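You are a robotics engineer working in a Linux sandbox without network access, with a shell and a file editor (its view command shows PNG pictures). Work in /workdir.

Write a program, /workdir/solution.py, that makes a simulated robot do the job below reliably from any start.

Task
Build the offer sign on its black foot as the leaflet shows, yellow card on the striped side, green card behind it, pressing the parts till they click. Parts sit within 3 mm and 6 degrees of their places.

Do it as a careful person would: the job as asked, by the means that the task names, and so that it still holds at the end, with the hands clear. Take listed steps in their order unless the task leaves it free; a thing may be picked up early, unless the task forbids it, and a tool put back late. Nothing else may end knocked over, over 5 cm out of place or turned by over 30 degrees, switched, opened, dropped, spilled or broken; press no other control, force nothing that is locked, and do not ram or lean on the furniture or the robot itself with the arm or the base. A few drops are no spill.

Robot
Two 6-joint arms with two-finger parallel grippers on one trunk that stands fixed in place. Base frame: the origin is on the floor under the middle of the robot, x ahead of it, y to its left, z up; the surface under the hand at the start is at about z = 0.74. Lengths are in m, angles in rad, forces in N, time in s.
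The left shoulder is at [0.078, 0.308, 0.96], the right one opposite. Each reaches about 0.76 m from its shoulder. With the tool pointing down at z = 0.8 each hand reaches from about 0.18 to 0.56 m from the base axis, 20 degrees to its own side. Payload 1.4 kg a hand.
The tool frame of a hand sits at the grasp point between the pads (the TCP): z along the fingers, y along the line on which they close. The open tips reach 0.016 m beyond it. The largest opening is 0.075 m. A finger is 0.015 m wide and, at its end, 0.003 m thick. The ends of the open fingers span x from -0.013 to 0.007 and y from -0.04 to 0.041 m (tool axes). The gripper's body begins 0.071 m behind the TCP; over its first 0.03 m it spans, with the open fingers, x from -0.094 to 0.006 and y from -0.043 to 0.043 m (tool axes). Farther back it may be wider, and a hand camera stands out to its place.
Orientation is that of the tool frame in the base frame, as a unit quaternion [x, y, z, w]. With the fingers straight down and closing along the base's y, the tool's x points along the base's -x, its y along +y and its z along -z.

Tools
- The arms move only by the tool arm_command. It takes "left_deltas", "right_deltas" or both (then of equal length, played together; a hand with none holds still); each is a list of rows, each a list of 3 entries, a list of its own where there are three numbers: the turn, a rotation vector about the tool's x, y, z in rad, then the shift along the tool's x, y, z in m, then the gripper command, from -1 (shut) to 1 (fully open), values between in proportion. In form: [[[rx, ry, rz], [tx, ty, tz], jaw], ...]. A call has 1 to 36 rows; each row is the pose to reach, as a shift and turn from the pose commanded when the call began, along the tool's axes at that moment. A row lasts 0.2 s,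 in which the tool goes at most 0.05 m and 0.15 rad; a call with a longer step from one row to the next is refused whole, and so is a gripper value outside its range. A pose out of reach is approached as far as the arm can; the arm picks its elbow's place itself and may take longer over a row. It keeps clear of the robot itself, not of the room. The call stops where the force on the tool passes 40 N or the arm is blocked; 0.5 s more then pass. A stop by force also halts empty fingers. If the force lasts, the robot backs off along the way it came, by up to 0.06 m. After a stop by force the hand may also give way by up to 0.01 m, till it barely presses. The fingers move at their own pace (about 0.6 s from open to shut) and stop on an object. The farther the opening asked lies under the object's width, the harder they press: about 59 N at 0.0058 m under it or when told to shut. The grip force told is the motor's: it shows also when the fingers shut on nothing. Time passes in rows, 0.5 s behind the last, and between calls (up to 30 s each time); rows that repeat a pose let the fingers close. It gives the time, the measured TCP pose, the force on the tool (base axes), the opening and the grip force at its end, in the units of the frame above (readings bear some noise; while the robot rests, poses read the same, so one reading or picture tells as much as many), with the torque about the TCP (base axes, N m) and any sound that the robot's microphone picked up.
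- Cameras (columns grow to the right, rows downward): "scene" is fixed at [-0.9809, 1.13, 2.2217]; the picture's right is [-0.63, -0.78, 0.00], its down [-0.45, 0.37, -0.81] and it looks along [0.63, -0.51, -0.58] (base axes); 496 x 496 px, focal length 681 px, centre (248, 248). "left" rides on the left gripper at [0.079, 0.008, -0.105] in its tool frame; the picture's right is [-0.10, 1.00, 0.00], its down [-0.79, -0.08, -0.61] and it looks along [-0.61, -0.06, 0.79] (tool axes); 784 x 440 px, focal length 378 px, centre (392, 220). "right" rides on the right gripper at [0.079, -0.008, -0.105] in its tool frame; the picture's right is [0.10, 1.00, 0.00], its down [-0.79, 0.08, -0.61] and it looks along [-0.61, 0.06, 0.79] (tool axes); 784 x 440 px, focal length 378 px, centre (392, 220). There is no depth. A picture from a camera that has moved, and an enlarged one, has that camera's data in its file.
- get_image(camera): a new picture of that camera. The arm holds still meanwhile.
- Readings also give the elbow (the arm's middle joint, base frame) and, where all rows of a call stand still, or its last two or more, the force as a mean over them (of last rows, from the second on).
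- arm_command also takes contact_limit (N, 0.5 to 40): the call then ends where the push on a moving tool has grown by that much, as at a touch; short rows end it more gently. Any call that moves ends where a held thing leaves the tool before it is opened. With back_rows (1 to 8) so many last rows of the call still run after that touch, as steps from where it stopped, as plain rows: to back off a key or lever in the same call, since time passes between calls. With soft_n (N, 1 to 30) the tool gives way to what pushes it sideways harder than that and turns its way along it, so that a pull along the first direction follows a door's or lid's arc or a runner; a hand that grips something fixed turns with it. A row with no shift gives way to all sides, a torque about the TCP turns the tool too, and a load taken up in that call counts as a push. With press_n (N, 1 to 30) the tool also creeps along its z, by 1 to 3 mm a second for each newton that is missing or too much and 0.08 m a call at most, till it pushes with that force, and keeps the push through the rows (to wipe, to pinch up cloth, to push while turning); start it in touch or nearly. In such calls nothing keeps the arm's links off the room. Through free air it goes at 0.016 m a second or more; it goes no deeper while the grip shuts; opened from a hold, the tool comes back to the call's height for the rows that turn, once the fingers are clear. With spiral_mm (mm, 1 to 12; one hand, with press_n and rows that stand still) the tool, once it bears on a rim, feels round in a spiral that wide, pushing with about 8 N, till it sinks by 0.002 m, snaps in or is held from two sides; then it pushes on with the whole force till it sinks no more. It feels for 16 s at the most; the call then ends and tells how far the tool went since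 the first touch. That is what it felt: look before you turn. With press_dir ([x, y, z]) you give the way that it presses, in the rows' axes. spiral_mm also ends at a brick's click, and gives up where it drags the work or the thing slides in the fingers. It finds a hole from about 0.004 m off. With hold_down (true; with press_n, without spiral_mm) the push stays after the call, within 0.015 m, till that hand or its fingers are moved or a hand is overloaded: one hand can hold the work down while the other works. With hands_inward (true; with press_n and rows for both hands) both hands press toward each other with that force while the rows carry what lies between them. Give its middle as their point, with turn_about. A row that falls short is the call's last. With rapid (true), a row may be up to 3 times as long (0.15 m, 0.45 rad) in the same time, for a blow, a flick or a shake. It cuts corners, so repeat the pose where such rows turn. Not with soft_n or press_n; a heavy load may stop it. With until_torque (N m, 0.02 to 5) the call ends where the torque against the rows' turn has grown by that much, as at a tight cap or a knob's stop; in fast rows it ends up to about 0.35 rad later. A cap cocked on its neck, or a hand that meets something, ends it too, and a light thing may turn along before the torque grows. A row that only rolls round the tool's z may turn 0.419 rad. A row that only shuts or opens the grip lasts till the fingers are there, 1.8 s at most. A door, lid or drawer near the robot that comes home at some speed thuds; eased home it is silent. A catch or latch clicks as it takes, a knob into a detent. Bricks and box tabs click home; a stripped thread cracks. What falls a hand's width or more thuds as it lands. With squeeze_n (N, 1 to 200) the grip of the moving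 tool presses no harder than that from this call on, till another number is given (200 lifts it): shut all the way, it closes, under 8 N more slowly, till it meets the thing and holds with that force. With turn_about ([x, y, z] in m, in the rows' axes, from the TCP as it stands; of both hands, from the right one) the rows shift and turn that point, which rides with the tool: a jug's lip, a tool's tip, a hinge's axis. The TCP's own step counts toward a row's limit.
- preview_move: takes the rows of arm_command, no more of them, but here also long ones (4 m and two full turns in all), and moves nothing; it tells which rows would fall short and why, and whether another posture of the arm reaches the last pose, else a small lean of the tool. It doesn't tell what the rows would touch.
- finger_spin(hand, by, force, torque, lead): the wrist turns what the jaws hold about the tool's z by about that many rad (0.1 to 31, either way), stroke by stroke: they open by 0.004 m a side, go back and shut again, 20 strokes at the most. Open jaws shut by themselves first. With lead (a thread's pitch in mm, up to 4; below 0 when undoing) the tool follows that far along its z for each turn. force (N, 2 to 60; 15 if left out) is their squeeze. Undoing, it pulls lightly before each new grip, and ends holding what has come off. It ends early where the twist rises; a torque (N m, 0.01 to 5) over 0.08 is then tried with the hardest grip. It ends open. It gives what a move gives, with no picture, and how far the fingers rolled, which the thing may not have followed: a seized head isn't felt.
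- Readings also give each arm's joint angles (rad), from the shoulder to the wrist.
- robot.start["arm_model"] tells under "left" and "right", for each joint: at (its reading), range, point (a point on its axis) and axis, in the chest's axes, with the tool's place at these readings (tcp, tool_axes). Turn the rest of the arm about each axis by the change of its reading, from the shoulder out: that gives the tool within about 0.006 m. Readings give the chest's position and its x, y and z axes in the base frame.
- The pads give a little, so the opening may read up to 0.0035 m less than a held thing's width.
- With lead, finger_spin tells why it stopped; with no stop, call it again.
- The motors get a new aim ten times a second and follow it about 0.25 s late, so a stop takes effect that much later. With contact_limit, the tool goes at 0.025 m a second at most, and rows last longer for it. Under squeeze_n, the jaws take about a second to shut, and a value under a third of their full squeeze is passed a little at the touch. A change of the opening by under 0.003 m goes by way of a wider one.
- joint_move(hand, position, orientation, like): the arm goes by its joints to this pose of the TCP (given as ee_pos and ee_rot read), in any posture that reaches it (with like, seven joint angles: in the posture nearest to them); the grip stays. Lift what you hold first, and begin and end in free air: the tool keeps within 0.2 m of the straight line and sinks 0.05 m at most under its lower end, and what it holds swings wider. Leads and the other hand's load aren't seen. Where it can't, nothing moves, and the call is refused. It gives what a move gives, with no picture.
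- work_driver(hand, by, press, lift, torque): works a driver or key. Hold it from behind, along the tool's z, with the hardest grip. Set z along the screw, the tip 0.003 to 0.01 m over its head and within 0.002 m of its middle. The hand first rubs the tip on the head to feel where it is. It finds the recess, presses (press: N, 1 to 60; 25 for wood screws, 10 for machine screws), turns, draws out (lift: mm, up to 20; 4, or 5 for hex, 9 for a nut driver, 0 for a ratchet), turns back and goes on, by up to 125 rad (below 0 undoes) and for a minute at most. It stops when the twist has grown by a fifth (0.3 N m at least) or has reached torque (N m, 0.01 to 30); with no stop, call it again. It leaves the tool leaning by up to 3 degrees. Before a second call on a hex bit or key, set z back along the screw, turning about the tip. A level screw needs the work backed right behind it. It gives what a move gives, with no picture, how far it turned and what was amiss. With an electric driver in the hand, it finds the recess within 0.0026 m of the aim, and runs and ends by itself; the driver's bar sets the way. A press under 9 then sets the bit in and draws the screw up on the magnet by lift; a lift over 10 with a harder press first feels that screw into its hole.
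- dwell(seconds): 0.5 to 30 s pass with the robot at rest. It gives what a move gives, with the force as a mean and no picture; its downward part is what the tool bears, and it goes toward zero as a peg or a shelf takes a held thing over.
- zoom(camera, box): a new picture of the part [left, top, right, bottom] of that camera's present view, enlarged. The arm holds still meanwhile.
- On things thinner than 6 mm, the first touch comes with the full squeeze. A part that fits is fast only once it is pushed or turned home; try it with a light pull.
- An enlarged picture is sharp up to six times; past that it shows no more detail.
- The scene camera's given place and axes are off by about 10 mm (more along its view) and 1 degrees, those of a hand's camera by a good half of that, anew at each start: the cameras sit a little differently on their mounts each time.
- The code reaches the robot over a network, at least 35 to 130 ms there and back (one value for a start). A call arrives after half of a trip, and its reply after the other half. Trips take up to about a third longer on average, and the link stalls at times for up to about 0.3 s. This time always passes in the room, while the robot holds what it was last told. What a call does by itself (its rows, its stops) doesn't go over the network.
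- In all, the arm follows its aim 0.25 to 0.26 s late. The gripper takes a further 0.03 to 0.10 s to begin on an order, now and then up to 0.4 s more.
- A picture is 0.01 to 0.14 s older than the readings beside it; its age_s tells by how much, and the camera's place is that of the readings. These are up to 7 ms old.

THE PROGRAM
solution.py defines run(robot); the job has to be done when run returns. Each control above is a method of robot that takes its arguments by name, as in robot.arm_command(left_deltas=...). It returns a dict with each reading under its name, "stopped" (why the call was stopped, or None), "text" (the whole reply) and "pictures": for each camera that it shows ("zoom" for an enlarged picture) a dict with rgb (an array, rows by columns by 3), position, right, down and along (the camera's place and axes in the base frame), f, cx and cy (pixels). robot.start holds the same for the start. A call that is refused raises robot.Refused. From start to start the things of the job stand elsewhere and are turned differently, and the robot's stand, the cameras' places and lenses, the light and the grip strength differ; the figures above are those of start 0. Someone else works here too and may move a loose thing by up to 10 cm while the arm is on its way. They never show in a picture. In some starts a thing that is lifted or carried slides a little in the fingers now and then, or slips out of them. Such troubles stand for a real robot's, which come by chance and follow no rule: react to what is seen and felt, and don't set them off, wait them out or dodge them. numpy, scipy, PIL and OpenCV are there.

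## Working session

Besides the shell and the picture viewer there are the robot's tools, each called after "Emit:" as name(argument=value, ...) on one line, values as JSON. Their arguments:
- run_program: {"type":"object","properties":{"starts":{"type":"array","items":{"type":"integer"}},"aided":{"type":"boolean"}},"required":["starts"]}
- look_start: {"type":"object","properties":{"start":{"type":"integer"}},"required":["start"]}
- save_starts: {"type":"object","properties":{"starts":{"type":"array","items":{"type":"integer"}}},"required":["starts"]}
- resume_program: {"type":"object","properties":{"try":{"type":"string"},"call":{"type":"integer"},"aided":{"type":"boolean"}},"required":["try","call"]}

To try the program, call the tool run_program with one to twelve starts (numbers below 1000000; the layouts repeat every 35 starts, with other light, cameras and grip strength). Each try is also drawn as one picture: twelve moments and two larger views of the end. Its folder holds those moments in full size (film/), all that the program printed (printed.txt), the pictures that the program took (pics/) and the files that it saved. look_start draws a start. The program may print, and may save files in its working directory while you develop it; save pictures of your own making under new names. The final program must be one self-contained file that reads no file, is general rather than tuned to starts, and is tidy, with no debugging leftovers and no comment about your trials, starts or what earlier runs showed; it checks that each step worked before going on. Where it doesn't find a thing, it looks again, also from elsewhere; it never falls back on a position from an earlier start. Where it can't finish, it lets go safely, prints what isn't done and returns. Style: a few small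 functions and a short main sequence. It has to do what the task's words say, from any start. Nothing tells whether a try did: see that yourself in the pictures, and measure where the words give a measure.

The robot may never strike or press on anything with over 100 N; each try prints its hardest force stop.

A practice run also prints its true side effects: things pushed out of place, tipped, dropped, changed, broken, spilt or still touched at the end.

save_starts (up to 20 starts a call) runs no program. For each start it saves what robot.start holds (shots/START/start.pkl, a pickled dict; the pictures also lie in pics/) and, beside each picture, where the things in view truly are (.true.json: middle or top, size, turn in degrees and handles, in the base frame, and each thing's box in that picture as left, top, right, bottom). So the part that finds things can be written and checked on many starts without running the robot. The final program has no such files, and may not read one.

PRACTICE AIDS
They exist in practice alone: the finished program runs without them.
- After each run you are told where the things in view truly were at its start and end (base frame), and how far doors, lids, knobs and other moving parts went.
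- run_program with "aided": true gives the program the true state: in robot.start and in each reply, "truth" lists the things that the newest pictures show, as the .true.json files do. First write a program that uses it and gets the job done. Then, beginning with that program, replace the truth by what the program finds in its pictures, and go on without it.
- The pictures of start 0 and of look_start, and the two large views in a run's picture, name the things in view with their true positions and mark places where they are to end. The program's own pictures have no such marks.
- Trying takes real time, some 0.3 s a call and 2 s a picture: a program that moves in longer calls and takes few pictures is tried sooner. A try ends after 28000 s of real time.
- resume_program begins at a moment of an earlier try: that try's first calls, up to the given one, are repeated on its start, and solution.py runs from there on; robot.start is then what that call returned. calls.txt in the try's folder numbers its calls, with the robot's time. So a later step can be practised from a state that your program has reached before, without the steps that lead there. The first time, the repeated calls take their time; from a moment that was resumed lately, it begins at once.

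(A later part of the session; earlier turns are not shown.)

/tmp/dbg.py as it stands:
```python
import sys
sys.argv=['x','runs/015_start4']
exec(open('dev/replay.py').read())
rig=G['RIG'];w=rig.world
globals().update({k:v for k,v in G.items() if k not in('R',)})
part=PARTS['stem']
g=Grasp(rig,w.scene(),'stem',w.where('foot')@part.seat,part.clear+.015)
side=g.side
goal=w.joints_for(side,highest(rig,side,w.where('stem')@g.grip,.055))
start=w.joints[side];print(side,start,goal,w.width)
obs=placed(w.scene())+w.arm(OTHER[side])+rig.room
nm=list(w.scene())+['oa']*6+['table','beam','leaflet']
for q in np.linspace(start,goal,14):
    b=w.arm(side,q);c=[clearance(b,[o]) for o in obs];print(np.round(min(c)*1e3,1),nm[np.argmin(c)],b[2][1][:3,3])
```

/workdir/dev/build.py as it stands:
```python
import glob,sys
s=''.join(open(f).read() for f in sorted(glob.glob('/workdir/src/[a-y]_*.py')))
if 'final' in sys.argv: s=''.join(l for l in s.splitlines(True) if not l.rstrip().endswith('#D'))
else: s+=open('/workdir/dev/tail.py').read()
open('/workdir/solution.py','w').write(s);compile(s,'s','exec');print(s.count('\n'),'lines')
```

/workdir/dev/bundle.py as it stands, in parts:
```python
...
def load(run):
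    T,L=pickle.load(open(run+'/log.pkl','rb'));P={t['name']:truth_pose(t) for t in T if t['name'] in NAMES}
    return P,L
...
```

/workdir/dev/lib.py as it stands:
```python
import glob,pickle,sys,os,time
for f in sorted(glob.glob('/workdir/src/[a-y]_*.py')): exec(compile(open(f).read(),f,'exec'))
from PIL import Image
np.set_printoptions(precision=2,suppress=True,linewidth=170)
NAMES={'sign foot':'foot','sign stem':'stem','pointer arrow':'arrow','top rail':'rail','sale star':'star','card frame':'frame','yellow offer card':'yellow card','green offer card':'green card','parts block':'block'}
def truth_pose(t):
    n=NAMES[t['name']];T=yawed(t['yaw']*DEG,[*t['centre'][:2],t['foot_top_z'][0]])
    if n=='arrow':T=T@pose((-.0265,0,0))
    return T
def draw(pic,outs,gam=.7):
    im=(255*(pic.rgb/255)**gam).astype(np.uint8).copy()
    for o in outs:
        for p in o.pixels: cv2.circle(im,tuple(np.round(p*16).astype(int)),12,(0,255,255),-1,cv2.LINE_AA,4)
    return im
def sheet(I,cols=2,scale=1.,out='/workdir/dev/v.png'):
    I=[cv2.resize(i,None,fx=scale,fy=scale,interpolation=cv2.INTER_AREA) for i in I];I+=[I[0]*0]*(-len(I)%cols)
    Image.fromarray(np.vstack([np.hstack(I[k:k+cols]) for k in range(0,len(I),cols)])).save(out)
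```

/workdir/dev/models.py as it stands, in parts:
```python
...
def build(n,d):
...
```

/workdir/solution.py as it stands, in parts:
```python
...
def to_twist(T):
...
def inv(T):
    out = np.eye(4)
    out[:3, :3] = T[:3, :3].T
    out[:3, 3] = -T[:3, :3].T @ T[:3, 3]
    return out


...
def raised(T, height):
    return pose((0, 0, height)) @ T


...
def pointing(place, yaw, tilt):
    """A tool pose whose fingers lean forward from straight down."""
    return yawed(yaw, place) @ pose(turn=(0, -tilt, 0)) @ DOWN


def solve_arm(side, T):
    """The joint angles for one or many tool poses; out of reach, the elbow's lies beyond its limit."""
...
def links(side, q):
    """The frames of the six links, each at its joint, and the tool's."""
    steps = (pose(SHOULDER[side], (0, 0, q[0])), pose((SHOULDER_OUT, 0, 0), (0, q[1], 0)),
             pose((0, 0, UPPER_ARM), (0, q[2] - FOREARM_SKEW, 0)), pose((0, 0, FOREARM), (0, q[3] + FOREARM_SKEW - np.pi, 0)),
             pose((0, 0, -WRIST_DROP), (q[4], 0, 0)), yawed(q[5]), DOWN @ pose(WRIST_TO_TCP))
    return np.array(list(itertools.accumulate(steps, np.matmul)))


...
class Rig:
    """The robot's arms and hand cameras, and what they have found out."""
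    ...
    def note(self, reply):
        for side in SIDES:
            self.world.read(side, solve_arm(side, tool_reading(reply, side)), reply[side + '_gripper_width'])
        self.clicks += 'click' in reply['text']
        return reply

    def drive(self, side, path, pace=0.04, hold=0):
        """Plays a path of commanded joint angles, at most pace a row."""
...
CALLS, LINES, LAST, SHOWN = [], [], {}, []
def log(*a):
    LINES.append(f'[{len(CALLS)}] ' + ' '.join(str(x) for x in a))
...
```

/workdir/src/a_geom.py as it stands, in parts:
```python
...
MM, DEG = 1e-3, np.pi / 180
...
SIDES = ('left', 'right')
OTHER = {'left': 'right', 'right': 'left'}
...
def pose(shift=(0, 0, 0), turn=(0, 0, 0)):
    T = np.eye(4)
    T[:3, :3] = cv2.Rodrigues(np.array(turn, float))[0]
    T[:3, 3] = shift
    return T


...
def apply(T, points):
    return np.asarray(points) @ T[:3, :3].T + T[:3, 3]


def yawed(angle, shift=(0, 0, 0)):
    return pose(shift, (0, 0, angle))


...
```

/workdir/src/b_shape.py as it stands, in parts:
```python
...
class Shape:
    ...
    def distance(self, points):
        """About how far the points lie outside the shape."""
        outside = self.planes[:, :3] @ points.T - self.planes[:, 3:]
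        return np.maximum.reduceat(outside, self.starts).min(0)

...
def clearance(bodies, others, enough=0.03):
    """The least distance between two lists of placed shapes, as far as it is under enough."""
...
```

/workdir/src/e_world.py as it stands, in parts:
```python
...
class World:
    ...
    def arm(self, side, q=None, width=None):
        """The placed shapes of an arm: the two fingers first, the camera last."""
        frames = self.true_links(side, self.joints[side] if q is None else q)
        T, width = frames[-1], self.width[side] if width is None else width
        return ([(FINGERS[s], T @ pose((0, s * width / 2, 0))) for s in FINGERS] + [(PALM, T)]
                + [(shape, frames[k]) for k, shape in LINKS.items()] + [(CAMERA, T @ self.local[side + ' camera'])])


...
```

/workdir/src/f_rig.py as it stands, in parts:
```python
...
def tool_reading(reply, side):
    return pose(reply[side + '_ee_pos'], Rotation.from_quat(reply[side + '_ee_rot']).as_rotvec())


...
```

```bash
cd /workdir; ls runs; ls runs/*/calls.pkl; cat > /tmp/fr.py <<'E'
import pickle,sys,numpy as np
sys.path.insert(0,'dev')
from lib import *
np.set_printoptions(precision=2,suppress=True,linewidth=200)
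start,calls=pickle.load(open(sys.argv[1]+'/calls.pkl','rb'))
aim={s:tool_reading(start,s) for s in SIDES}
prev=dict(aim);pa=dict(prev)
def d(A,B): return np.r_[(B[:3,3]-A[:3,3])/MM, Rotation.from_matrix(B[:3,:3]@A[:3,:3].T).as_rotvec()/DEG]
for i,(n,k,r) in enumerate(calls):
    if n!='arm_command':continue
    for s in SIDES:
        T=tool_reading(r,s)
        if s+'_deltas' in k:
            row=k[s+'_deltas'][-1];aim[s]=aim[s]@pose(row[1],row[0])
            print(i+1,s[0],len(k[s+'_deltas']),r['time_s'],'dcmd',d(pa[s],aim[s])[:3],'d',d(prev[s],T)[:3],'err',d(aim[s],T), 'F',np.round(r[s+'_contact_force'],1),'other',d(prev[OTHER[s]],tool_reading(r,OTHER[s]))[:3])
            pa[s]=aim[s]
    prev={s:tool_reading(r,s) for s in SIDES}
E
python3 /tmp/fr.py runs/015_start4
```

```text
002_start1
004_start0
005_start0
006_start0
007_start0
008_start4
009_start16
009_start4
010_start0
011_start0
012_start0
013_start11
013_start23
013_start26
013_start33
013_start5
013_start6
014_start4
015_start4
runs/014_start4/calls.pkl
runs/015_start4/calls.pkl
1 r 4 1.8 dcmd [ 15.6 -42.4  34.7] d [ 15.  -42.   33.5] err [-0.6   0.4  -1.2  -0.05  0.36  0.04] F [-0.3  0.  -0.8] other [0.1 0.  0. ]
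9 l 5 20.1 dcmd [-76.6 -46.7  77.1] d [-75.7 -48.3  75.4] err [ 1.   -1.6  -1.7  -0.33 -0.07 -0.07] F [ 0.2  0.6 -0.7] other [ 0.1 -0.1  0. ]
11 r 4 22.2 dcmd [-40. -10. -40.] d [-39.  -11.1 -37.2] err [ 0.5  -0.8   1.6   0.21 -0.1  -0.06] F [-0.6  0.3  0.6] other [0. 0. 0.]
13 l 4 24.1 dcmd [-40.  10. -40.] d [-40.3  10.9 -37.3] err [ 0.7  -0.7   1.   -0.03 -0.58  0.17] F [ 0.1 -0.4  0.9] other [0. 0. 0.]
17 l 7 51.8 dcmd [ 50. 190.  10.] d [ 49.2 190.9   9.1] err [-0.1   0.2   0.1   0.4   0.04  0.49] F [ 0.1 -0.2 -0.7] other [ 0.  -0.2 -0.2]
18 r 4 53.4 dcmd [0. 0. 0.] d [-1.  -0.2 -0.8] err [-0.5  -1.2   0.6   0.09  0.01  0.06] F [ 1.   0.4 -0.4] other [ 0.1 -0.1 -0.1]
19 r 10 56.2 dcmd [ 183.49  189.31 -170.5 ] d [ 183.3  187.5 -170. ] err [-0.69 -3.01  1.1   0.27  0.07  0.33] F [-1.1 -1.4 -0.3] other [-0.1  0.   0. ]
21 r 5 58.1 dcmd [ -4.59   3.11 -33.1 ] d [ -3.7   4.6 -32.3] err [ 0.21 -1.51  1.9   0.12  0.01 -0.06] F [-0.5 -0.4  1. ] other [0. 0. 0.]
22 r 2 59.1 dcmd [ 0.05  1.48 -1.67] d [-0.4  1.1 -2.4] err [-0.25 -1.9   1.17  0.07  0.18 -0.1 ] F [-0.1 -0.5 -0.3] other [0. 0. 0.]
23 r 2 60.1 dcmd [0.43 0.5  0.5 ] d [1.  1.7 1. ] err [ 0.32 -0.7   1.67  0.15  0.22 -0.13] F [-0.1 -1.2 -0.2] other [0. 0. 0.]
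24 r 2 61.1 dcmd [-0.47 -1.04 -0.4 ] d [ 0.   0.  -0.3] err [0.79 0.34 1.78 0.07 0.15 0.04] F [ 3.9  3.1 -0.8] other [0. 0. 0.]
25 r 2 62.1 dcmd [-0.48 -1.04 -0.14] d [-1.1 -2.  -3.3] err [ 0.18 -0.62 -1.39 -0.07  0.34 -0.03] F [0.9 0.8 0.3] other [0.  0.1 0. ]
26 r 2 63.1 dcmd [0.51 0.77 2.84] d [-0.5  0.2  0.9] err [-0.84 -1.19 -3.32 -0.34  0.39  0.02] F [ 0.9  0.9 -0.2] other [ 0.  -0.1  0. ]
28 r 3 64.7 dcmd [  0.36  -0.68 -22.68] d [  2.3   1.7 -14.4] err [ 1.1   1.19  4.95  0.38 -0.62  0.06] F [-0.5 -0.2  0.1] other [0. 0. 0.]
29 r 2 65.7 dcmd [-1.01 -1.09 -4.5 ] d [-2.7 -2.6 -7. ] err [-0.6  -0.32  2.45 -0.03 -0.    0.08] F [-1.1 -0.8 -1.1] other [0. 0. 0.]
30 r 2 66.7 dcmd [1.47 1.29 1.79] d [1.5 1.5 0. ] err [-0.57 -0.11  0.66 -0.04  0.04  0.12] F [-1.7 -0.5  0. ] other [-0.1  0.1  0. ]
31 r 2 67.7 dcmd [ 0.11 -0.07  1.79] d [ 0.3 -0.2  1.1] err [-0.38 -0.24 -0.02 -0.09  0.12  0.16] F [-0.8  0.1  0.2] other [ 0.  -0.1  0. ]
32 r 2 68.7 dcmd [-0.16  0.11  0.8 ] d [-0.5  0.1  0.1] err [-0.72 -0.25 -0.72 -0.24  0.32  0.07] F [-0.7 -0.4 -0.2] other [0. 0. 0.]
33 r 2 69.7 dcmd [0.29 0.02 0.71] d [ 0.3  0.3 -0.8] err [-0.71  0.03 -2.23 -0.38  0.4   0.  ] F [ 1.   0.6 -0.3] other [0. 0. 0.]
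35 r 2 71.0 dcmd [ 0.04 -0.6   1.57] d [-1.4 -1.1  0.4] err [-2.15 -0.47 -3.4  -0.28  0.5   0.28] F [-1.8 -2.6 -1.1] other [0. 0. 0.]
36 r 2 72.0 dcmd [1.45 0.17 0.94] d [2.1 0.  2.5] err [-1.5  -0.64 -1.84 -0.26  0.41  0.22] F [ 0.2  0.2 -0.2] other [0.  0.1 0. ]
37 r 2 73.0 dcmd [-0.44  0.19 -1.32] d [ 0.   0.7 -0.1] err [-1.06 -0.12 -0.62 -0.13  0.33  0.19] F [0.6 0.7 0.2] other [0. 0. 0.]
38 r 2 74.0 dcmd [-0.44 -0.45 -1.23] d [-1.1 -1.2 -2.6] err [-1.72 -0.88 -1.99 -0.02  0.38  0.29] F [ 0.6  1.  -0.2] other [0. 0. 0.]
39 r 2 75.0 dcmd [0.54 0.62 1.12] d [1.8 1.8 3.2] err [-0.45  0.3   0.09  0.2   0.06  0.25] F [ 1.1 -0.2  0.1] other [0. 0. 0.]
40 r 4 76.6 dcmd [0. 0. 0.] d [-0.4 -1.1 -0.9] err [-0.85 -0.8  -0.81 -0.11  0.19 -0.01] F [-0.9 -1.2 -0.2] other [0. 0. 0.]
41 r 8 78.8 dcmd [ 9.85 12.42 50.3 ] d [-1.5 -0.5 10.6] err [-12.2  -13.72 -40.5   -3.89   3.49  -0.14] F [ -0.6   0.9 -10.3] other [0. 0. 0.]
44 r 10 82.2 dcmd [-18.09 -34.9   -4.91] d [-18.7 -33.2   2.5] err [-12.81 -12.02 -33.09  -3.18   3.48  -0.09] F [  1.1  -0.1 -10.1] other [ 0.  -0.1  0. ]
46 r 4 83.7 dcmd [  0.37   0.47 -16.45] d [ 1.7  1.7 -8.8] err [-11.48 -10.79 -25.44  -2.53   2.81  -0.11] F [ 0.1  0.9 -8.4] other [-0.1  0.1  0. ]
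47 r 2 84.7 dcmd [-0.61 -1.12 -0.96] d [-0.1 -2.  -2.5] err [-10.97 -11.67 -26.99  -2.46   3.07  -0.11] F [-4.2 -2.4 -8.4] other [0. 0. 0.]
48 r 2 85.7 dcmd [-0.64  0.62  1.41] d [-1.6  0.7  0.4] err [-11.93 -11.6  -28.    -2.48   3.48  -0.01] F [-0.3 -0.6 -9.9] other [0. 0. 0.]
49 r 2 86.7 dcmd [ 0.85 -0.02  1.1 ] d [0.7 0.  1.3] err [-12.08 -11.58 -27.81  -2.92   3.49   0.01] F [-1.4 -0.5 -9.4] other [ 0.  -0.1  0. ]
50 r 4 88.1 dcmd [ 0.65  0.77 -8.63] d [ 1.2  2.1 -3. ] err [-11.53 -10.25 -22.17  -2.7    2.81   0.14] F [-0.6 -1.1 -6.6] other [0.  0.1 0. ]
51 r 2 89.1 dcmd [-11.53 -10.25 -22.17] d [-1.  -0.1 -1. ] err [-1.   -0.1  -1.   -0.18  0.29  0.12] F [-1.1 -2.3 -0.3] other [0. 0. 0.]
52 r 4 90.7 dcmd [0. 0. 0.] d [0.9 1.  1.2] err [-0.1   0.9   0.2  -0.22  0.13  0.11] F [-0.4  0.1  0.7] other [ 0.  -0.1  0. ]
53 r 5 92.3 dcmd [-0.07  0.93 45.05] d [-0.9 -1.  40.4] err [-0.93 -1.03 -4.45 -0.27  0.49  0.04] F [-1.2 -0.1 -0.5] other [0. 0. 0.]
55 r 4 94.8 dcmd [0. 0. 0.] d [0.1 0.  0.2] err [-0.83 -1.03 -4.25 -0.42  0.28  0.01] F [ 0.2  1.  -1.6] other [0. 0. 0.]
```

```bash
cd /workdir; cat > dev/exp1.py <<'E'
def real_run(robot):
    rig=Rig(robot);w=rig.world;side='right'
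    T=pointing((.38,-.03,.93),25*DEG,25*DEG);q=solve_arm(side,T)
    rig.drive(side,[q],hold=2)
    def rep(tag):
        A=links(side,rig.aim[side])[-1];B=links(side,w.joints[side])[-1]
        log(tag,((B[:3,3]-A[:3,3])/MM).round(2),((w.joints[side]-rig.aim[side])/DEG).round(2),LAST['time_s'])
    def rows(qs,**k):
        back=inv(links(side,rig.aim[side])[-1])
        tw=[to_twist(back@links(side,x)[-1]).tolist() for x in qs]
        rig.note(robot.arm_command(right_deltas=[[x[3:],x[:3],1.0] for x in tw],**k));rig.aim[side]=qs[-1]
    rep('start')
    for n in (1,4,12):
        for i in range(8):
            rows([q]*n);rep(f'zero{n}')
    for i in range(3):
        rig.note(robot.dwell(seconds=2));rep('dwell')
    for i in range(8):
        rows([q]*2,contact_limit=20);rep('zero cl')
    for i in range(12):
        rows([solve_arm(side,raised(T,-.0005*i))]);rep('down1')
    for i in range(12):
        rows([solve_arm(side,pose((0,.0005*i,-.0055))@T)]);rep('y')
    amp=np.array([.5,.8,.8,.8,.8,.8])*DEG
    for i in range(8):
        rows([q+amp*a for a in (1.5,1.5,-1.2,-1.2,.9,.9,-.6,-.6,.4,.4,-.2,-.2,0,0)]);rep('dither')
    for i in range(6):
        rows([solve_arm(side,raised(T,h*MM)) for h in (5,10,10,8,6,4,2,0)]);rep('from above')
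E
cat > dev/mk.sh <<'E'
cd /workdir; python3 dev/build.py; cat dev/$1.py >> solution.py
E
sh dev/mk.sh exp1
```

```text
1317 lines
```

Emit:
run_program(starts=[4])

```text
start 4: the program ran to its end; ended at 120 s after 74 calls; force stops 0; side effects: none; picture: runs/016_start4/film.png
truly, at the start (base frame, m): sign foot middle [0.411, 0.039, 0.757], turned 87.0 degrees; pointer arrow middle [0.247, 0.187, 0.751], turned -45.0 degrees; green offer card middle [0.333, 0.227, 0.782], turned -90.0 degrees; yellow offer card middle [0.378, 0.227, 0.782], turned -90.0 degrees; sign stem middle [0.351, -0.082, 0.784], turned -122.0 degrees; card frame middle [0.442, 0.227, 0.817], turned -90.0 degrees; top rail middle [0.361, -0.177, 0.75], turned 124.0 degrees; sale star middle [0.301, 0.082, 0.771], turned -52.0 degrees; parts block middle [0.392, 0.227, 0.758], turned -90.0 degrees; offer sign leaflet middle [0.597, 0.057, 0.873], turned -93.0 degrees; number two block middle [0.51, -0.294, 0.756], turned -85.0 degrees; number nine block middle [0.51, -0.357, 0.756], turned -94.0 degrees
truly, at the end (base frame, m): sign foot middle [0.411, 0.039, 0.757], turned 87.0 degrees; pointer arrow middle [0.247, 0.187, 0.751], turned -45.0 degrees; green offer card middle [0.333, 0.227, 0.782], turned -90.0 degrees; yellow offer card middle [0.378, 0.227, 0.782], turned -90.0 degrees; sign stem middle [0.351, -0.082, 0.784], turned -122.0 degrees; card frame middle [0.442, 0.227, 0.817], turned -90.0 degrees; top rail middle [0.361, -0.177, 0.75], turned 124.0 degrees; sale star middle [0.301, 0.082, 0.771], turned -52.0 degrees; parts block middle [0.392, 0.227, 0.758], turned -90.0 degrees; offer sign leaflet middle [0.597, 0.057, 0.873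], turned -93.0 degrees; number two block middle [0.51, -0.294, 0.756], turned -85.0 degrees; number three block middle [0.582, -0.294, 0.756], turned -91.0 degrees; number nine block middle [0.51, -0.357, 0.756], turned -94.0 degrees; number eight block middle [0.654, -0.294, 0.756], turned -91.0 degrees; number seven block middle [0.51, -0.42, 0.756], turned -99.0 degrees
```

```bash
cd /workdir; cat runs/016_start4/log.txt
```

```text
[0]     fit l f378 fingers q0.75 sh1.00 n161 su3
[0]     fit r f378 fingers q0.76 sh1.00 n137 su6
[1] start [ 0.3 -1.2  1.6] [-0.25 -0.12 -0.23  0.42  0.25  0.02] 2.6
[2] zero1 [ 0.2 -1.1  1.7] [-0.27 -0.19 -0.15  0.32  0.38  0.16] 3.4
[3] zero1 [ 0.1 -1.1  1.7] [-0.26 -0.2  -0.12  0.32  0.38  0.15] 4.2
[4] zero1 [ 0.1 -1.1  1.7] [-0.26 -0.2  -0.12  0.32  0.38  0.15] 5.0
[5] zero1 [ 0.1 -1.1  1.7] [-0.26 -0.2  -0.12  0.32  0.38  0.15] 5.8
[6] zero1 [ 0.1 -1.1  1.7] [-0.26 -0.2  -0.12  0.32  0.38  0.15] 6.5
[7] zero1 [ 0.1 -1.1  1.7] [-0.26 -0.2  -0.12  0.32  0.38  0.15] 7.3
[8] zero1 [ 0.1 -1.1  1.7] [-0.21 -0.15 -0.2   0.4   0.26  0.12] 8.1
[9] zero1 [ 0.1 -1.1  1.7] [-0.21 -0.15 -0.2   0.4   0.26  0.12] 8.9
[10] zero4 [ 0.1 -1.1  1.6] [-0.21 -0.15 -0.18  0.38  0.26  0.12] 10.3
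[11] zero4 [ 0.1 -1.1  1.6] [-0.21 -0.15 -0.18  0.38  0.26  0.12] 11.7
[12] zero4 [ 0.1 -1.1  1.6] [-0.21 -0.15 -0.18  0.38  0.26  0.12] 13.2
[13] zero4 [-0.  -1.1  1.6] [-0.2  -0.17 -0.16  0.37  0.26  0.11] 14.5
[14] zero4 [-0.  -1.1  1.6] [-0.2  -0.17 -0.16  0.37  0.26  0.11] 15.9
[15] zero4 [-0.  -1.1  1.6] [-0.2  -0.17 -0.16  0.37  0.26  0.11] 17.3
[16] zero4 [-0.  -1.1  1.6] [-0.2  -0.17 -0.16  0.37  0.26  0.11] 18.8
[17] zero4 [-0.  -1.1  1.5] [-0.2  -0.16 -0.14  0.35  0.26  0.11] 20.1
[18] zero12 [-0.  -1.1  1.5] [-0.2  -0.16 -0.14  0.35  0.26  0.11] 23.1
[19] zero12 [-0.  -1.   1.5] [-0.19 -0.15 -0.16  0.36  0.25  0.1 ] 26.1
[20] zero12 [-0.1 -1.   1.5] [-0.18 -0.17 -0.14  0.35  0.25  0.1 ] 29.2
[21] zero12 [-0.1 -1.   1.5] [-0.18 -0.17 -0.14  0.35  0.25  0.1 ] 32.1
[22] zero12 [-0.1 -1.   1.4] [-0.18 -0.16 -0.12  0.33  0.25  0.1 ] 35.1
[23] zero12 [-0.1 -1.   1.4] [-0.18 -0.16 -0.12  0.33  0.25  0.1 ] 38.2
[24] zero12 [-0.1 -1.   1.4] [-0.18 -0.16 -0.12  0.33  0.25  0.1 ] 41.2
[25] zero12 [-0.1 -1.   1.4] [-0.18 -0.16 -0.12  0.33  0.25  0.1 ] 44.2
[26] dwell [-0.1 -1.   1.4] [-0.18 -0.16 -0.12  0.33  0.25  0.1 ] 46.8
[27] dwell [-0.1 -1.   1.3] [-0.18 -0.16 -0.1   0.31  0.25  0.1 ] 49.3
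[28] dwell [-0.1 -1.   1.3] [-0.18 -0.16 -0.1   0.31  0.25  0.1 ] 51.9
[29] zero cl [-0.1 -1.   1.3] [-0.18 -0.16 -0.1   0.31  0.25  0.1 ] 52.9
[30] zero cl [-0.1 -1.   1.3] [-0.18 -0.16 -0.1   0.31  0.25  0.1 ] 53.9
[31] zero cl [-0.1 -1.   1.3] [-0.18 -0.16 -0.1   0.31  0.25  0.1 ] 54.9
[32] zero cl [-0.2 -1.   1.3] [-0.17 -0.17 -0.08  0.3   0.25  0.09] 55.9
[33] zero cl [-0.2 -1.   1.3] [-0.17 -0.17 -0.08  0.3   0.25  0.09] 56.9
[34] zero cl [-0.2 -1.   1.3] [-0.17 -0.17 -0.08  0.3   0.25  0.09] 57.9
[35] zero cl [-0.2 -1.   1.3] [-0.17 -0.17 -0.08  0.3   0.25  0.09] 58.9
[36] zero cl [-0.2 -1.   1.3] [-0.17 -0.17 -0.08  0.3   0.25  0.09] 59.9
[37] down1 [-0.2 -1.   1.3] [-0.17 -0.17 -0.08  0.3   0.25  0.09] 60.7
[38] down1 [-0.2 -0.8  1.7] [-0.15 -0.16 -0.2   0.41  0.26  0.17] 61.5
[39] down1 [-0.3 -0.6  1.5] [-0.12 -0.14 -0.18  0.37  0.25  0.15] 62.3
[40] down1 [-0.4 -0.6  2.1] [-0.11 -0.18 -0.27  0.5   0.24  0.14] 63.1
[41] down1 [ 0.6 -0.9  1.5] [-0.24 -0.04 -0.31  0.39  0.27  0.15] 63.9
[42] down1 [ 0.2 -0.2  2. ] [-0.12 -0.02 -0.46  0.53  0.25  0.15] 64.7
[43] down1 [0.6 0.1 1.5] [-0.15 -0.02 -0.3   0.22  0.31  0.17] 65.5
[44] down1 [0.6 0.1 2. ] [-0.15 -0.04 -0.39  0.33  0.31  0.17] 66.3
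[45] down1 [0.9 0.4 2.1] [-0.17 -0.09 -0.32  0.15  0.36  0.19] 67.1
[46] down1 [0.8 0.4 2.6] [-0.16 -0.12 -0.38  0.25  0.36  0.18] 67.9
[47] down1 [0.5 0.4 2.7] [-0.13 -0.18 -0.33  0.26  0.35  0.15] 68.7
[48] down1 [1.1 0.8 2. ] [-0.14  0.01 -0.42  0.16  0.35  0.16] 69.5
[49] y [1.1 0.8 2. ] [-0.14  0.01 -0.42  0.16  0.35  0.16] 70.3
[50] y [1.  0.2 2. ] [-0.2  -0.1  -0.28  0.12  0.38  0.21] 71.1
[51] y [0.6 0.6 1.2] [-0.09  0.06 -0.34  0.19  0.29  0.12] 71.9
[52] y [ 0.7 -0.1  1.3] [-0.18 -0.03 -0.24  0.17  0.32  0.2 ] 72.7
[53] y [ 0.8 -0.7 -0. ] [-0.24  0.08 -0.13  0.09  0.3   0.25] 73.5
[54] y [ 0.8 -1.2  0. ] [-0.29  0.01 -0.03  0.05  0.32  0.3 ] 74.3
[55] y [ 0.8 -1.7 -0. ] [-0.34 -0.07  0.08  0.02  0.34  0.35] 75.1
[56] y [ 1.3 -1.1  1. ] [-0.3  -0.02 -0.19  0.15  0.27  0.33] 75.9
[57] y [ 0.5 -0.9  0.8] [-0.25 -0.16  0.05 -0.01  0.37  0.37] 76.7
[58] y [ 0.2 -1.1  0.8] [-0.24 -0.24  0.16 -0.03  0.37  0.36] 77.5
[59] y [-0.  -1.4  0.8] [-0.25 -0.31  0.26 -0.07  0.37  0.38] 78.3
[60] y [ 0.7 -0.2  0.1] [-0.19  0.   -0.01 -0.1   0.35  0.32] 79.1
[61] dither [-0.4  0.5 -2.1] [ 0.21  0.25  0.11 -0.16 -0.34 -0.07] 82.5
[62] dither [-0.6  0.7 -1.1] [ 0.14 -0.03  0.31 -0.35 -0.11 -0.26] 85.9
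[63] dither [0.2 0.8 0.6] [ 0.17  0.15 -0.35  0.24 -0.32 -0.25] 89.3
[64] dither [0.6 0.6 0.3] [ 0.06  0.15 -0.26  0.09 -0.18 -0.17] 92.7
[65] dither [0.3 0.6 0.4] [ 0.07  0.19 -0.37  0.25 -0.08  0.03] 96.1
[66] dither [0.2 0.6 0.2] [ 0.03  0.13 -0.23  0.12  0.03  0.04] 99.5
[67] dither [ 0.4  0.7 -1.3] [ 0.05  0.14  0.12 -0.34 -0.05 -0.06] 102.9
[68] dither [0.1 0.9 0.4] [ 0.08  0.15 -0.3   0.18 -0.01 -0.11] 106.3
[69] from above [0.8 1.  0.8] [ 0.02  0.26 -0.55  0.31  0.02 -0.05] 108.5
[70] from above [-0.2  0.4  0.3] [ 0.02  0.13 -0.29  0.3   0.07 -0.1 ] 110.8
[71] from above [1.  1.5 2.6] [ 0.06  0.09 -0.66  0.35 -0.   -0.07] 113.0
[72] from above [-0.1  0.1  0.7] [ 0.02  0.14 -0.4   0.46 -0.03 -0.09] 115.2
[73] from above [-0.5  1.1  1.2] [ 0.16  0.05 -0.36  0.34 -0.04 -0.18] 117.4
[74] from above [0.2 1.3 1.7] [ 0.09  0.04 -0.42  0.26  0.03 -0.12] 119.6
[74] cpu 1
```

```bash
cd /workdir; cat > dev/exp1.py <<'E'
def real_run(robot):
    rig=Rig(robot);w=rig.world;side='right'
    T=pointing((.38,-.03,.93),25*DEG,25*DEG);q=solve_arm(side,T)
    rig.drive(side,[q],hold=2)
    def err():
        A=links(side,rig.aim[side])[-1];B=links(side,w.joints[side])[-1]
        return np.r_[(B[:3,3]-A[:3,3])/MM,(w.joints[side]-rig.aim[side])/DEG]
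    def rows(qs,jaw=1.0,**k):
        back=inv(links(side,rig.aim[side])[-1])
        tw=[to_twist(back@links(side,x)[-1]).tolist() for x in qs]
        rig.note(robot.arm_command(right_deltas=[[x[3:],x[:3],jaw] for x in tw],**k));rig.aim[side]=qs[-1]
    def at(x=0,y=0,z=0): return solve_arm(side,pose(np.array((x,y,z))*MM)@T)
    def test(tag,f,n=8):
        E=[]
        for i in range(n):
            f(i);E.append(err())
        E=np.array(E);log(tag,'mean',E.mean(0).round(2),'sd',E.std(0).round(2),'z',E[:,2].round(1),'t',LAST['time_s'])
    test('jaw',lambda i:rows([q]*2,jaw=(.5,1.0)[i%2]))
    test('tiny .01',lambda i:rows([at(z=.01*(i%2==0))]))
    test('tiny .05',lambda i:rows([at(z=.05*(i%2==0))]))
    test('tiny .15',lambda i:rows([at(z=.15*(i%2==0))]))
    test('tiny .3',lambda i:rows([at(z=.3*(i%2==0))]))
    test('tiny .6',lambda i:rows([at(z=.6*(i%2==0))]))
    test('tiny .6 hold3',lambda i:rows([at(z=.6*(i%2==0))]*4))
    for hold in (0,1,4):
        test(f'above hold{hold}',lambda i:rows([at(z=h) for h in (5,10,10,8,6,4,2,0)+(0,)*hold]))
    test('above fast',lambda i:rows([at(z=h) for h in (10,10,10,0,0)]))
    test('above slow',lambda i:rows([at(z=h) for h in (10,10,10,8,6,*np.arange(5,-.1,-.25),0)]))
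    test('above veryslow',lambda i:rows([at(z=h) for h in (10,10,10,8,6,4,*np.arange(2,-.01,-.08),0)]))
    test('above cl',lambda i:rows([at(z=h) for h in (5,10,10,8,6,4,2,0,0)],contact_limit=30))
    test('above soft',lambda i:rows([at(z=h) for h in (5,10,10,8,6,4,2,0,0)],soft_n=30))
    d=np.array([1,1,1,1,1,1])*DEG
    test('joint+',lambda i:rows([q+d*h for h in (1,2,2,1.5,1,.5,0,0)]))
    test('joint-',lambda i:rows([q-d*h for h in (1,2,2,1.5,1,.5,0,0)]))
E
sh dev/mk.sh exp1
```

```text
1317 lines
```

Emit:
run_program(starts=[4])

```text
start 4: the program ran to its end; ended at 308 s after 137 calls; force stops 0; side effects: none; picture: runs/017_start4/film.png
truly, at the start (base frame, m): sign foot middle [0.411, 0.039, 0.757], turned 87.0 degrees; pointer arrow middle [0.247, 0.187, 0.751], turned -45.0 degrees; green offer card middle [0.333, 0.227, 0.782], turned -90.0 degrees; yellow offer card middle [0.378, 0.227, 0.782], turned -90.0 degrees; sign stem middle [0.351, -0.082, 0.784], turned -122.0 degrees; card frame middle [0.442, 0.227, 0.817], turned -90.0 degrees; top rail middle [0.361, -0.177, 0.75], turned 124.0 degrees; sale star middle [0.301, 0.082, 0.771], turned -52.0 degrees; parts block middle [0.392, 0.227, 0.758], turned -90.0 degrees; offer sign leaflet middle [0.597, 0.057, 0.873], turned -93.0 degrees; number two block middle [0.51, -0.294, 0.756], turned -85.0 degrees; number nine block middle [0.51, -0.357, 0.756], turned -94.0 degrees
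truly, at the end (base frame, m): sign foot middle [0.411, 0.039, 0.757], turned 87.0 degrees; pointer arrow middle [0.247, 0.187, 0.751], turned -45.0 degrees; green offer card middle [0.333, 0.227, 0.782], turned -90.0 degrees; yellow offer card middle [0.378, 0.227, 0.782], turned -90.0 degrees; sign stem middle [0.351, -0.082, 0.784], turned -122.0 degrees; card frame middle [0.442, 0.227, 0.817], turned -90.0 degrees; top rail middle [0.361, -0.177, 0.75], turned 124.0 degrees; sale star middle [0.301, 0.082, 0.771], turned -52.0 degrees; parts block middle [0.392, 0.227, 0.758], turned -90.0 degrees; offer sign leaflet middle [0.597, 0.057, 0.873], turned -93.0 degrees; number two block middle [0.51, -0.294, 0.756], turned -85.0 degrees; number three block middle [0.582, -0.294, 0.756], turned -91.0 degrees; number nine block middle [0.51, -0.357, 0.756], turned -94.0 degrees; number eight block middle [0.654, -0.294, 0.756], turned -91.0 degrees; number seven block middle [0.51, -0.42, 0.756], turned -99.0 degrees
```

```bash
cd /workdir; cat runs/017_start4/log.txt
```

```text
[0]     fit l f378 fingers q0.75 sh1.00 n161 su3
[0]     fit r f378 fingers q0.76 sh1.00 n137 su6
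[9] jaw mean [ 0.16 -1.6   2.22 -0.23 -0.19 -0.28  0.57  0.17  0.16] sd [0.11 0.15 0.07 0.03 0.01 0.02 0.01 0.01 0.02] z [2.3 2.3 2.3 2.2 2.2 2.2 2.2 2.1] t 12.1
[17] tiny .01 mean [-0.04 -1.4   2.1  -0.19 -0.19 -0.26  0.54  0.15  0.12] sd [0.05 0.   0.   0.   0.01 0.01 0.   0.   0.  ] z [2.1 2.1 2.1 2.1 2.1 2.1 2.1 2.1] t 18.4
[25] tiny .05 mean [-0.1  -1.4   2.03 -0.18 -0.19 -0.23  0.52  0.15  0.11] sd [0.   0.   0.06 0.   0.   0.01 0.01 0.   0.  ] z [2.1 2.1 2.1 2.1 2.  2.  2.  2. ] t 24.8
[33] tiny .15 mean [ 0.37 -0.75  1.65 -0.15 -0.16 -0.16  0.24  0.13  0.1 ] sd [0.19 0.59 0.21 0.06 0.03 0.06 0.17 0.03 0.05] z [1.9 2.  1.8 1.7 1.7 1.5 1.4 1.4] t 31.2
[41] tiny .3 mean [-0.13  0.11  1.29 -0.04 -0.1  -0.15  0.2   0.15  0.  ] sd [0.12 0.13 0.18 0.02 0.05 0.05 0.06 0.02 0.03] z [1.1 1.6 1.2 1.4 1.1 1.4 1.1 1.4] t 37.6
[49] tiny .6 mean [ 0.1   0.02  1.02 -0.08 -0.13 -0.03  0.02  0.18  0.02] sd [0.13 0.04 0.28 0.03 0.05 0.09 0.12 0.03 0.02] z [0.8 1.4 0.8 1.2 0.7 1.3 0.7 1.3] t 44.0
[57] tiny .6 hold3 mean [ 0.32 -0.3   0.97 -0.14 -0.16  0.03 -0.03  0.22  0.07] sd [0.18 0.17 0.3  0.03 0.03 0.07 0.11 0.03 0.03] z [0.7 1.3 0.7 1.3 0.7 1.3 0.6 1.2] t 55.2
[65] above hold0 mean [-0.14 -0.13  1.84 -0.06 -0.11 -0.27  0.38  0.15 -0.  ] sd [0.3  0.23 0.4  0.04 0.05 0.07 0.09 0.07 0.03] z [1.7 1.8 1.7 2.1 1.2 1.7 2.7 1.8] t 73.0
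[73] above hold1 mean [ 0.04  0.3   1.99 -0.03 -0.06 -0.37  0.39  0.15 -0.03] sd [0.31 0.21 0.52 0.03 0.01 0.1  0.09 0.04 0.02] z [2.  2.1 3.  1.4 1.8 2.5 1.8 1.3] t 92.2
[81] above hold4 mean [ 0.02  0.16  1.61 -0.05 -0.07 -0.26  0.29  0.16 -0.04] sd [0.24 0.31 0.68 0.02 0.05 0.12 0.07 0.03 0.04] z [2.5 2.6 0.5 1.6 1.  2.  1.2 1.5] t 116.2
[89] above fast mean [ 0.46  0.31  2.1  -0.04 -0.06 -0.38  0.32  0.07 -0.05] sd [0.63 0.31 0.7  0.04 0.07 0.13 0.09 0.04 0.01] z [2.3 1.1 1.  2.9 2.9 2.6 2.2 1.8] t 129.0
[97] above slow mean [-0.11 -0.04  1.44 -0.04  0.   -0.36  0.45  0.1  -0.03] sd [0.34 0.3  0.45 0.03 0.05 0.1  0.07 0.04 0.03] z [1.4 1.8 1.1 0.8 1.7 2.2 0.9 1.6] t 177.0
[105] above veryslow mean [-0.25  0.11  1.31 -0.01 -0.05 -0.25  0.32  0.1  -0.05] sd [0.22 0.24 0.28 0.05 0.04 0.11 0.12 0.05 0.04] z [1.3 1.7 1.2 0.7 1.5 1.4 1.2 1.5] t 234.6
[113] above cl mean [ 0.17  0.26  1.65 -0.04 -0.04 -0.31  0.29  0.13 -0.02] sd [0.29 0.53 0.72 0.07 0.04 0.13 0.1  0.05 0.03] z [2.4 1.1 0.7 0.8 1.3 2.5 2.5 1.9] t 253.8
[121] above soft mean [ 0.22  0.46  1.65 -0.02 -0.   -0.37  0.32  0.1  -0.03] sd [0.25 0.17 0.52 0.02 0.02 0.11 0.07 0.04 0.02] z [0.8 2.3 1.4 1.9 1.3 1.6 1.4 2.5] t 273.1
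[129] joint+ mean [-1.3  -0.06 -3.14  0.08  0.41  0.02  0.16  0.14  0.18] sd [0.58 0.58 0.6  0.06 0.12 0.25 0.17 0.13 0.12] z [-4.2 -2.6 -2.8 -3.4 -2.6 -3.9 -2.5 -3.1] t 290.6
[137] joint- mean [ 1.79 -0.33  2.45 -0.2  -0.18 -0.23  0.01 -0.03 -0.12] sd [0.68 0.52 0.52 0.07 0.15 0.17 0.18 0.05 0.14] z [2.8 3.  1.9 2.5 3.1 1.6 2.7 2. ] t 308.2
[137] cpu 1
```

```bash
cd /workdir; cat > dev/exp1.py <<'E'
def real_run(robot):
    rig=Rig(robot);w=rig.world;side='right'
    T=pointing((.38,-.03,.93),25*DEG,25*DEG);q=solve_arm(side,T)
    rig.drive(side,[q],hold=2)
    def rows(qs,jaw=1.0,**k):
        back=inv(links(side,rig.aim[side])[-1])
        tw=[to_twist(back@links(side,x)[-1]).tolist() for x in qs]
        rig.note(robot.arm_command(right_deltas=[[x[3:],x[:3],jaw] for x in tw],**k));rig.aim[side]=qs[-1]
    def off(q,v): return solve_arm(side,pose(np.array(v)*MM)@links(side,q)[-1])
    def test(tag,pattern,gain=1.0,n=4,its=5):
        E=[];rng=np.random.default_rng(1)
        for i in range(n):
            G=pose(rng.uniform(-.01,.01,3))@T;qg=solve_arm(side,G)
            rows([off(qg,(0,0,10))]*2+[off(qg,(0,0,5)),qg]+pattern(qg));e=[]
            for k in range(its):
                e.append((links(side,w.joints[side])[-1][:3,3]-G[:3,3])/MM)
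                if k<its-1: rows(pattern(rig.aim[side]+gain*(qg-w.joints[side])))
            E.append(e)
        E=np.array(E);log(tag,'lat rms',np.sqrt((E[...,:2]**2).sum(2).mean(0)).round(2),'z rms',np.sqrt((E[...,2]**2).mean(0)).round(2),'t',LAST['time_s'])
    zd=lambda a,n:(lambda q:[off(q,(0,0,a*(-1)**k)) for k in range(n)]+[q])
    test('plain',lambda q:[q,q])
    test('z.1x12',zd(.1,12))
    test('z.2x12',zd(.2,12))
    test('z.5x12',zd(.5,12))
    test('z.2x30',zd(.2,30))
    test('roll.3x12',lambda q:[solve_arm(side,links(side,q)[-1]@yawed(.3*DEG*(-1)**k)) for k in range(12)]+[q])
    test('joint.15x12',lambda q:[q+.15*DEG*(-1)**k*np.array([1,1,-1,1,1,1]) for k in range(12)]+[q])
    test('joint.4x12',lambda q:[q+.4*DEG*(-1)**k*np.array([1,1,-1,1,1,1]) for k in range(12)]+[q])
    test('jointdecay',lambda q:[q+(.6-.035*k)*DEG*(-1)**k*np.array([1,1,-1,1,1,1]) for k in range(16)]+[q])
E
sh dev/mk.sh exp1
```

```text
1317 lines
```

Emit:
run_program(starts=[4])

```text
start 4: the program ran to its end; ended at 652 s after 181 calls; force stops 0; side effects: none; picture: runs/018_start4/film.png
truly, at the start (base frame, m): sign foot middle [0.411, 0.039, 0.757], turned 87.0 degrees; pointer arrow middle [0.247, 0.187, 0.751], turned -45.0 degrees; green offer card middle [0.333, 0.227, 0.782], turned -90.0 degrees; yellow offer card middle [0.378, 0.227, 0.782], turned -90.0 degrees; sign stem middle [0.351, -0.082, 0.784], turned -122.0 degrees; card frame middle [0.442, 0.227, 0.817], turned -90.0 degrees; top rail middle [0.361, -0.177, 0.75], turned 124.0 degrees; sale star middle [0.301, 0.082, 0.771], turned -52.0 degrees; parts block middle [0.392, 0.227, 0.758], turned -90.0 degrees; offer sign leaflet middle [0.597, 0.057, 0.873], turned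 -93.0 degrees; number two block middle [0.51, -0.294, 0.756], turned -85.0 degrees; number nine block middle [0.51, -0.357, 0.756], turned -94.0 degrees
truly, at the end (base frame, m): sign foot middle [0.411, 0.039, 0.757], turned 87.0 degrees; pointer arrow middle [0.247, 0.187, 0.751], turned -45.0 degrees; green offer card middle [0.333, 0.227, 0.782], turned -90.0 degrees; yellow offer card middle [0.378, 0.227, 0.782], turned -90.0 degrees; sign stem middle [0.351, -0.082, 0.784], turned -122.0 degrees; card frame middle [0.442, 0.227, 0.817], turned -90.0 degrees; top rail middle [0.361, -0.177, 0.75], turned 124.0 degrees; sale star middle [0.301, 0.082, 0.771], turned -52.0 degrees; parts block middle [0.392, 0.227, 0.758], turned -90.0 degrees; offer sign leaflet middle [0.597, 0.057, 0.873], turned -93.0 degrees; number two block middle [0.51, -0.294, 0.756], turned -85.0 degrees; number three block middle [0.582, -0.294, 0.756], turned -91.0 degrees; number nine block middle [0.51, -0.357, 0.756], turned -94.0 degrees; number eight block middle [0.654, -0.294, 0.756], turned -91.0 degrees
```

```bash
cd /workdir; cat runs/018_start4/log.txt
```

```text
[0]     fit l f378 fingers q0.75 sh1.00 n161 su3
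[0]     fit r f378 fingers q0.76 sh1.00 n137 su6
[21] plain lat rms [0.86 0.69 0.59 0.76 0.55] z rms [2.06 1.26 1.66 0.67 0.91] t 25.7
[41] z.1x12 lat rms [0.45 0.35 0.63 0.6  0.47] z rms [1.24 0.91 0.45 1.36 0.8 ] t 92.9
[61] z.2x12 lat rms [0.47 0.77 0.67 0.54 0.54] z rms [1.41 1.06 0.99 0.63 0.65] t 160.2
[81] z.5x12 lat rms [0.9  0.67 0.47 0.73 0.74] z rms [0.97 1.16 0.59 0.92 1.61] t 227.4
[101] z.2x30 lat rms [0.65 0.37 0.55 0.6  0.69] z rms [1.37 1.19 1.24 1.03 0.88] t 366.8
[121] roll.3x12 lat rms [0.82 0.98 0.75 0.59 0.59] z rms [1.53 1.07 1.2  0.95 0.87] t 434.2
[141] joint.15x12 lat rms [0.55 0.68 0.89 0.7  0.96] z rms [1.44 1.01 1.28 0.53 0.54] t 501.4
[161] joint.4x12 lat rms [0.82 1.55 1.14 1.6  1.51] z rms [0.45 1.07 0.74 1.29 1.02] t 568.6
[181] jointdecay lat rms [0.6  0.58 0.67 0.74 0.72] z rms [1.05 0.53 0.53 0.75 0.48] t 651.9
[181] cpu 1
```

```bash
cd /workdir; cat >> /tmp/dbg.py <<'E'
q=np.linspace(start,goal,14)[1];b=w.arm(side,q)
print([round(clearance([x],[obs[-1]])*1e3,1) for x in b]); print(obs[-1][1][:3,3],[x[1][:3,3] for x in b])
for x in b: print(obs[-1][0].distance(apply(inv(obs[-1][1])@x[1],x[0].dots)).min(), x[0].distance(apply(inv(x[1])@obs[-1][1],obs[-1][0].dots)).min())
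E
python3 /tmp/dbg.py 2>&1 | tail -8
```

```text
[np.float64(11.5), 30.0, 30.0, 30.0, 30.0, 30.0]
[0.503 0.    0.   ] [array([ 0.415, -0.014,  0.82 ]), array([0.382, 0.005, 0.82 ]), array([ 0.399, -0.005,  0.82 ]), array([ 0.218, -0.162,  1.147]), array([ 0.395, -0.003,  1.064]), array([ 0.349, -0.095,  0.915])]
0.06633166551817174 0.01149059906912913
0.12001559796586894 0.040707751333309665
0.06673506028219381 0.3529947416334401
0.14196209650230732 0.42136403782297277
0.09805840644504152 0.29655545390534205
0.17536589736000338 0.32434155779099416
```

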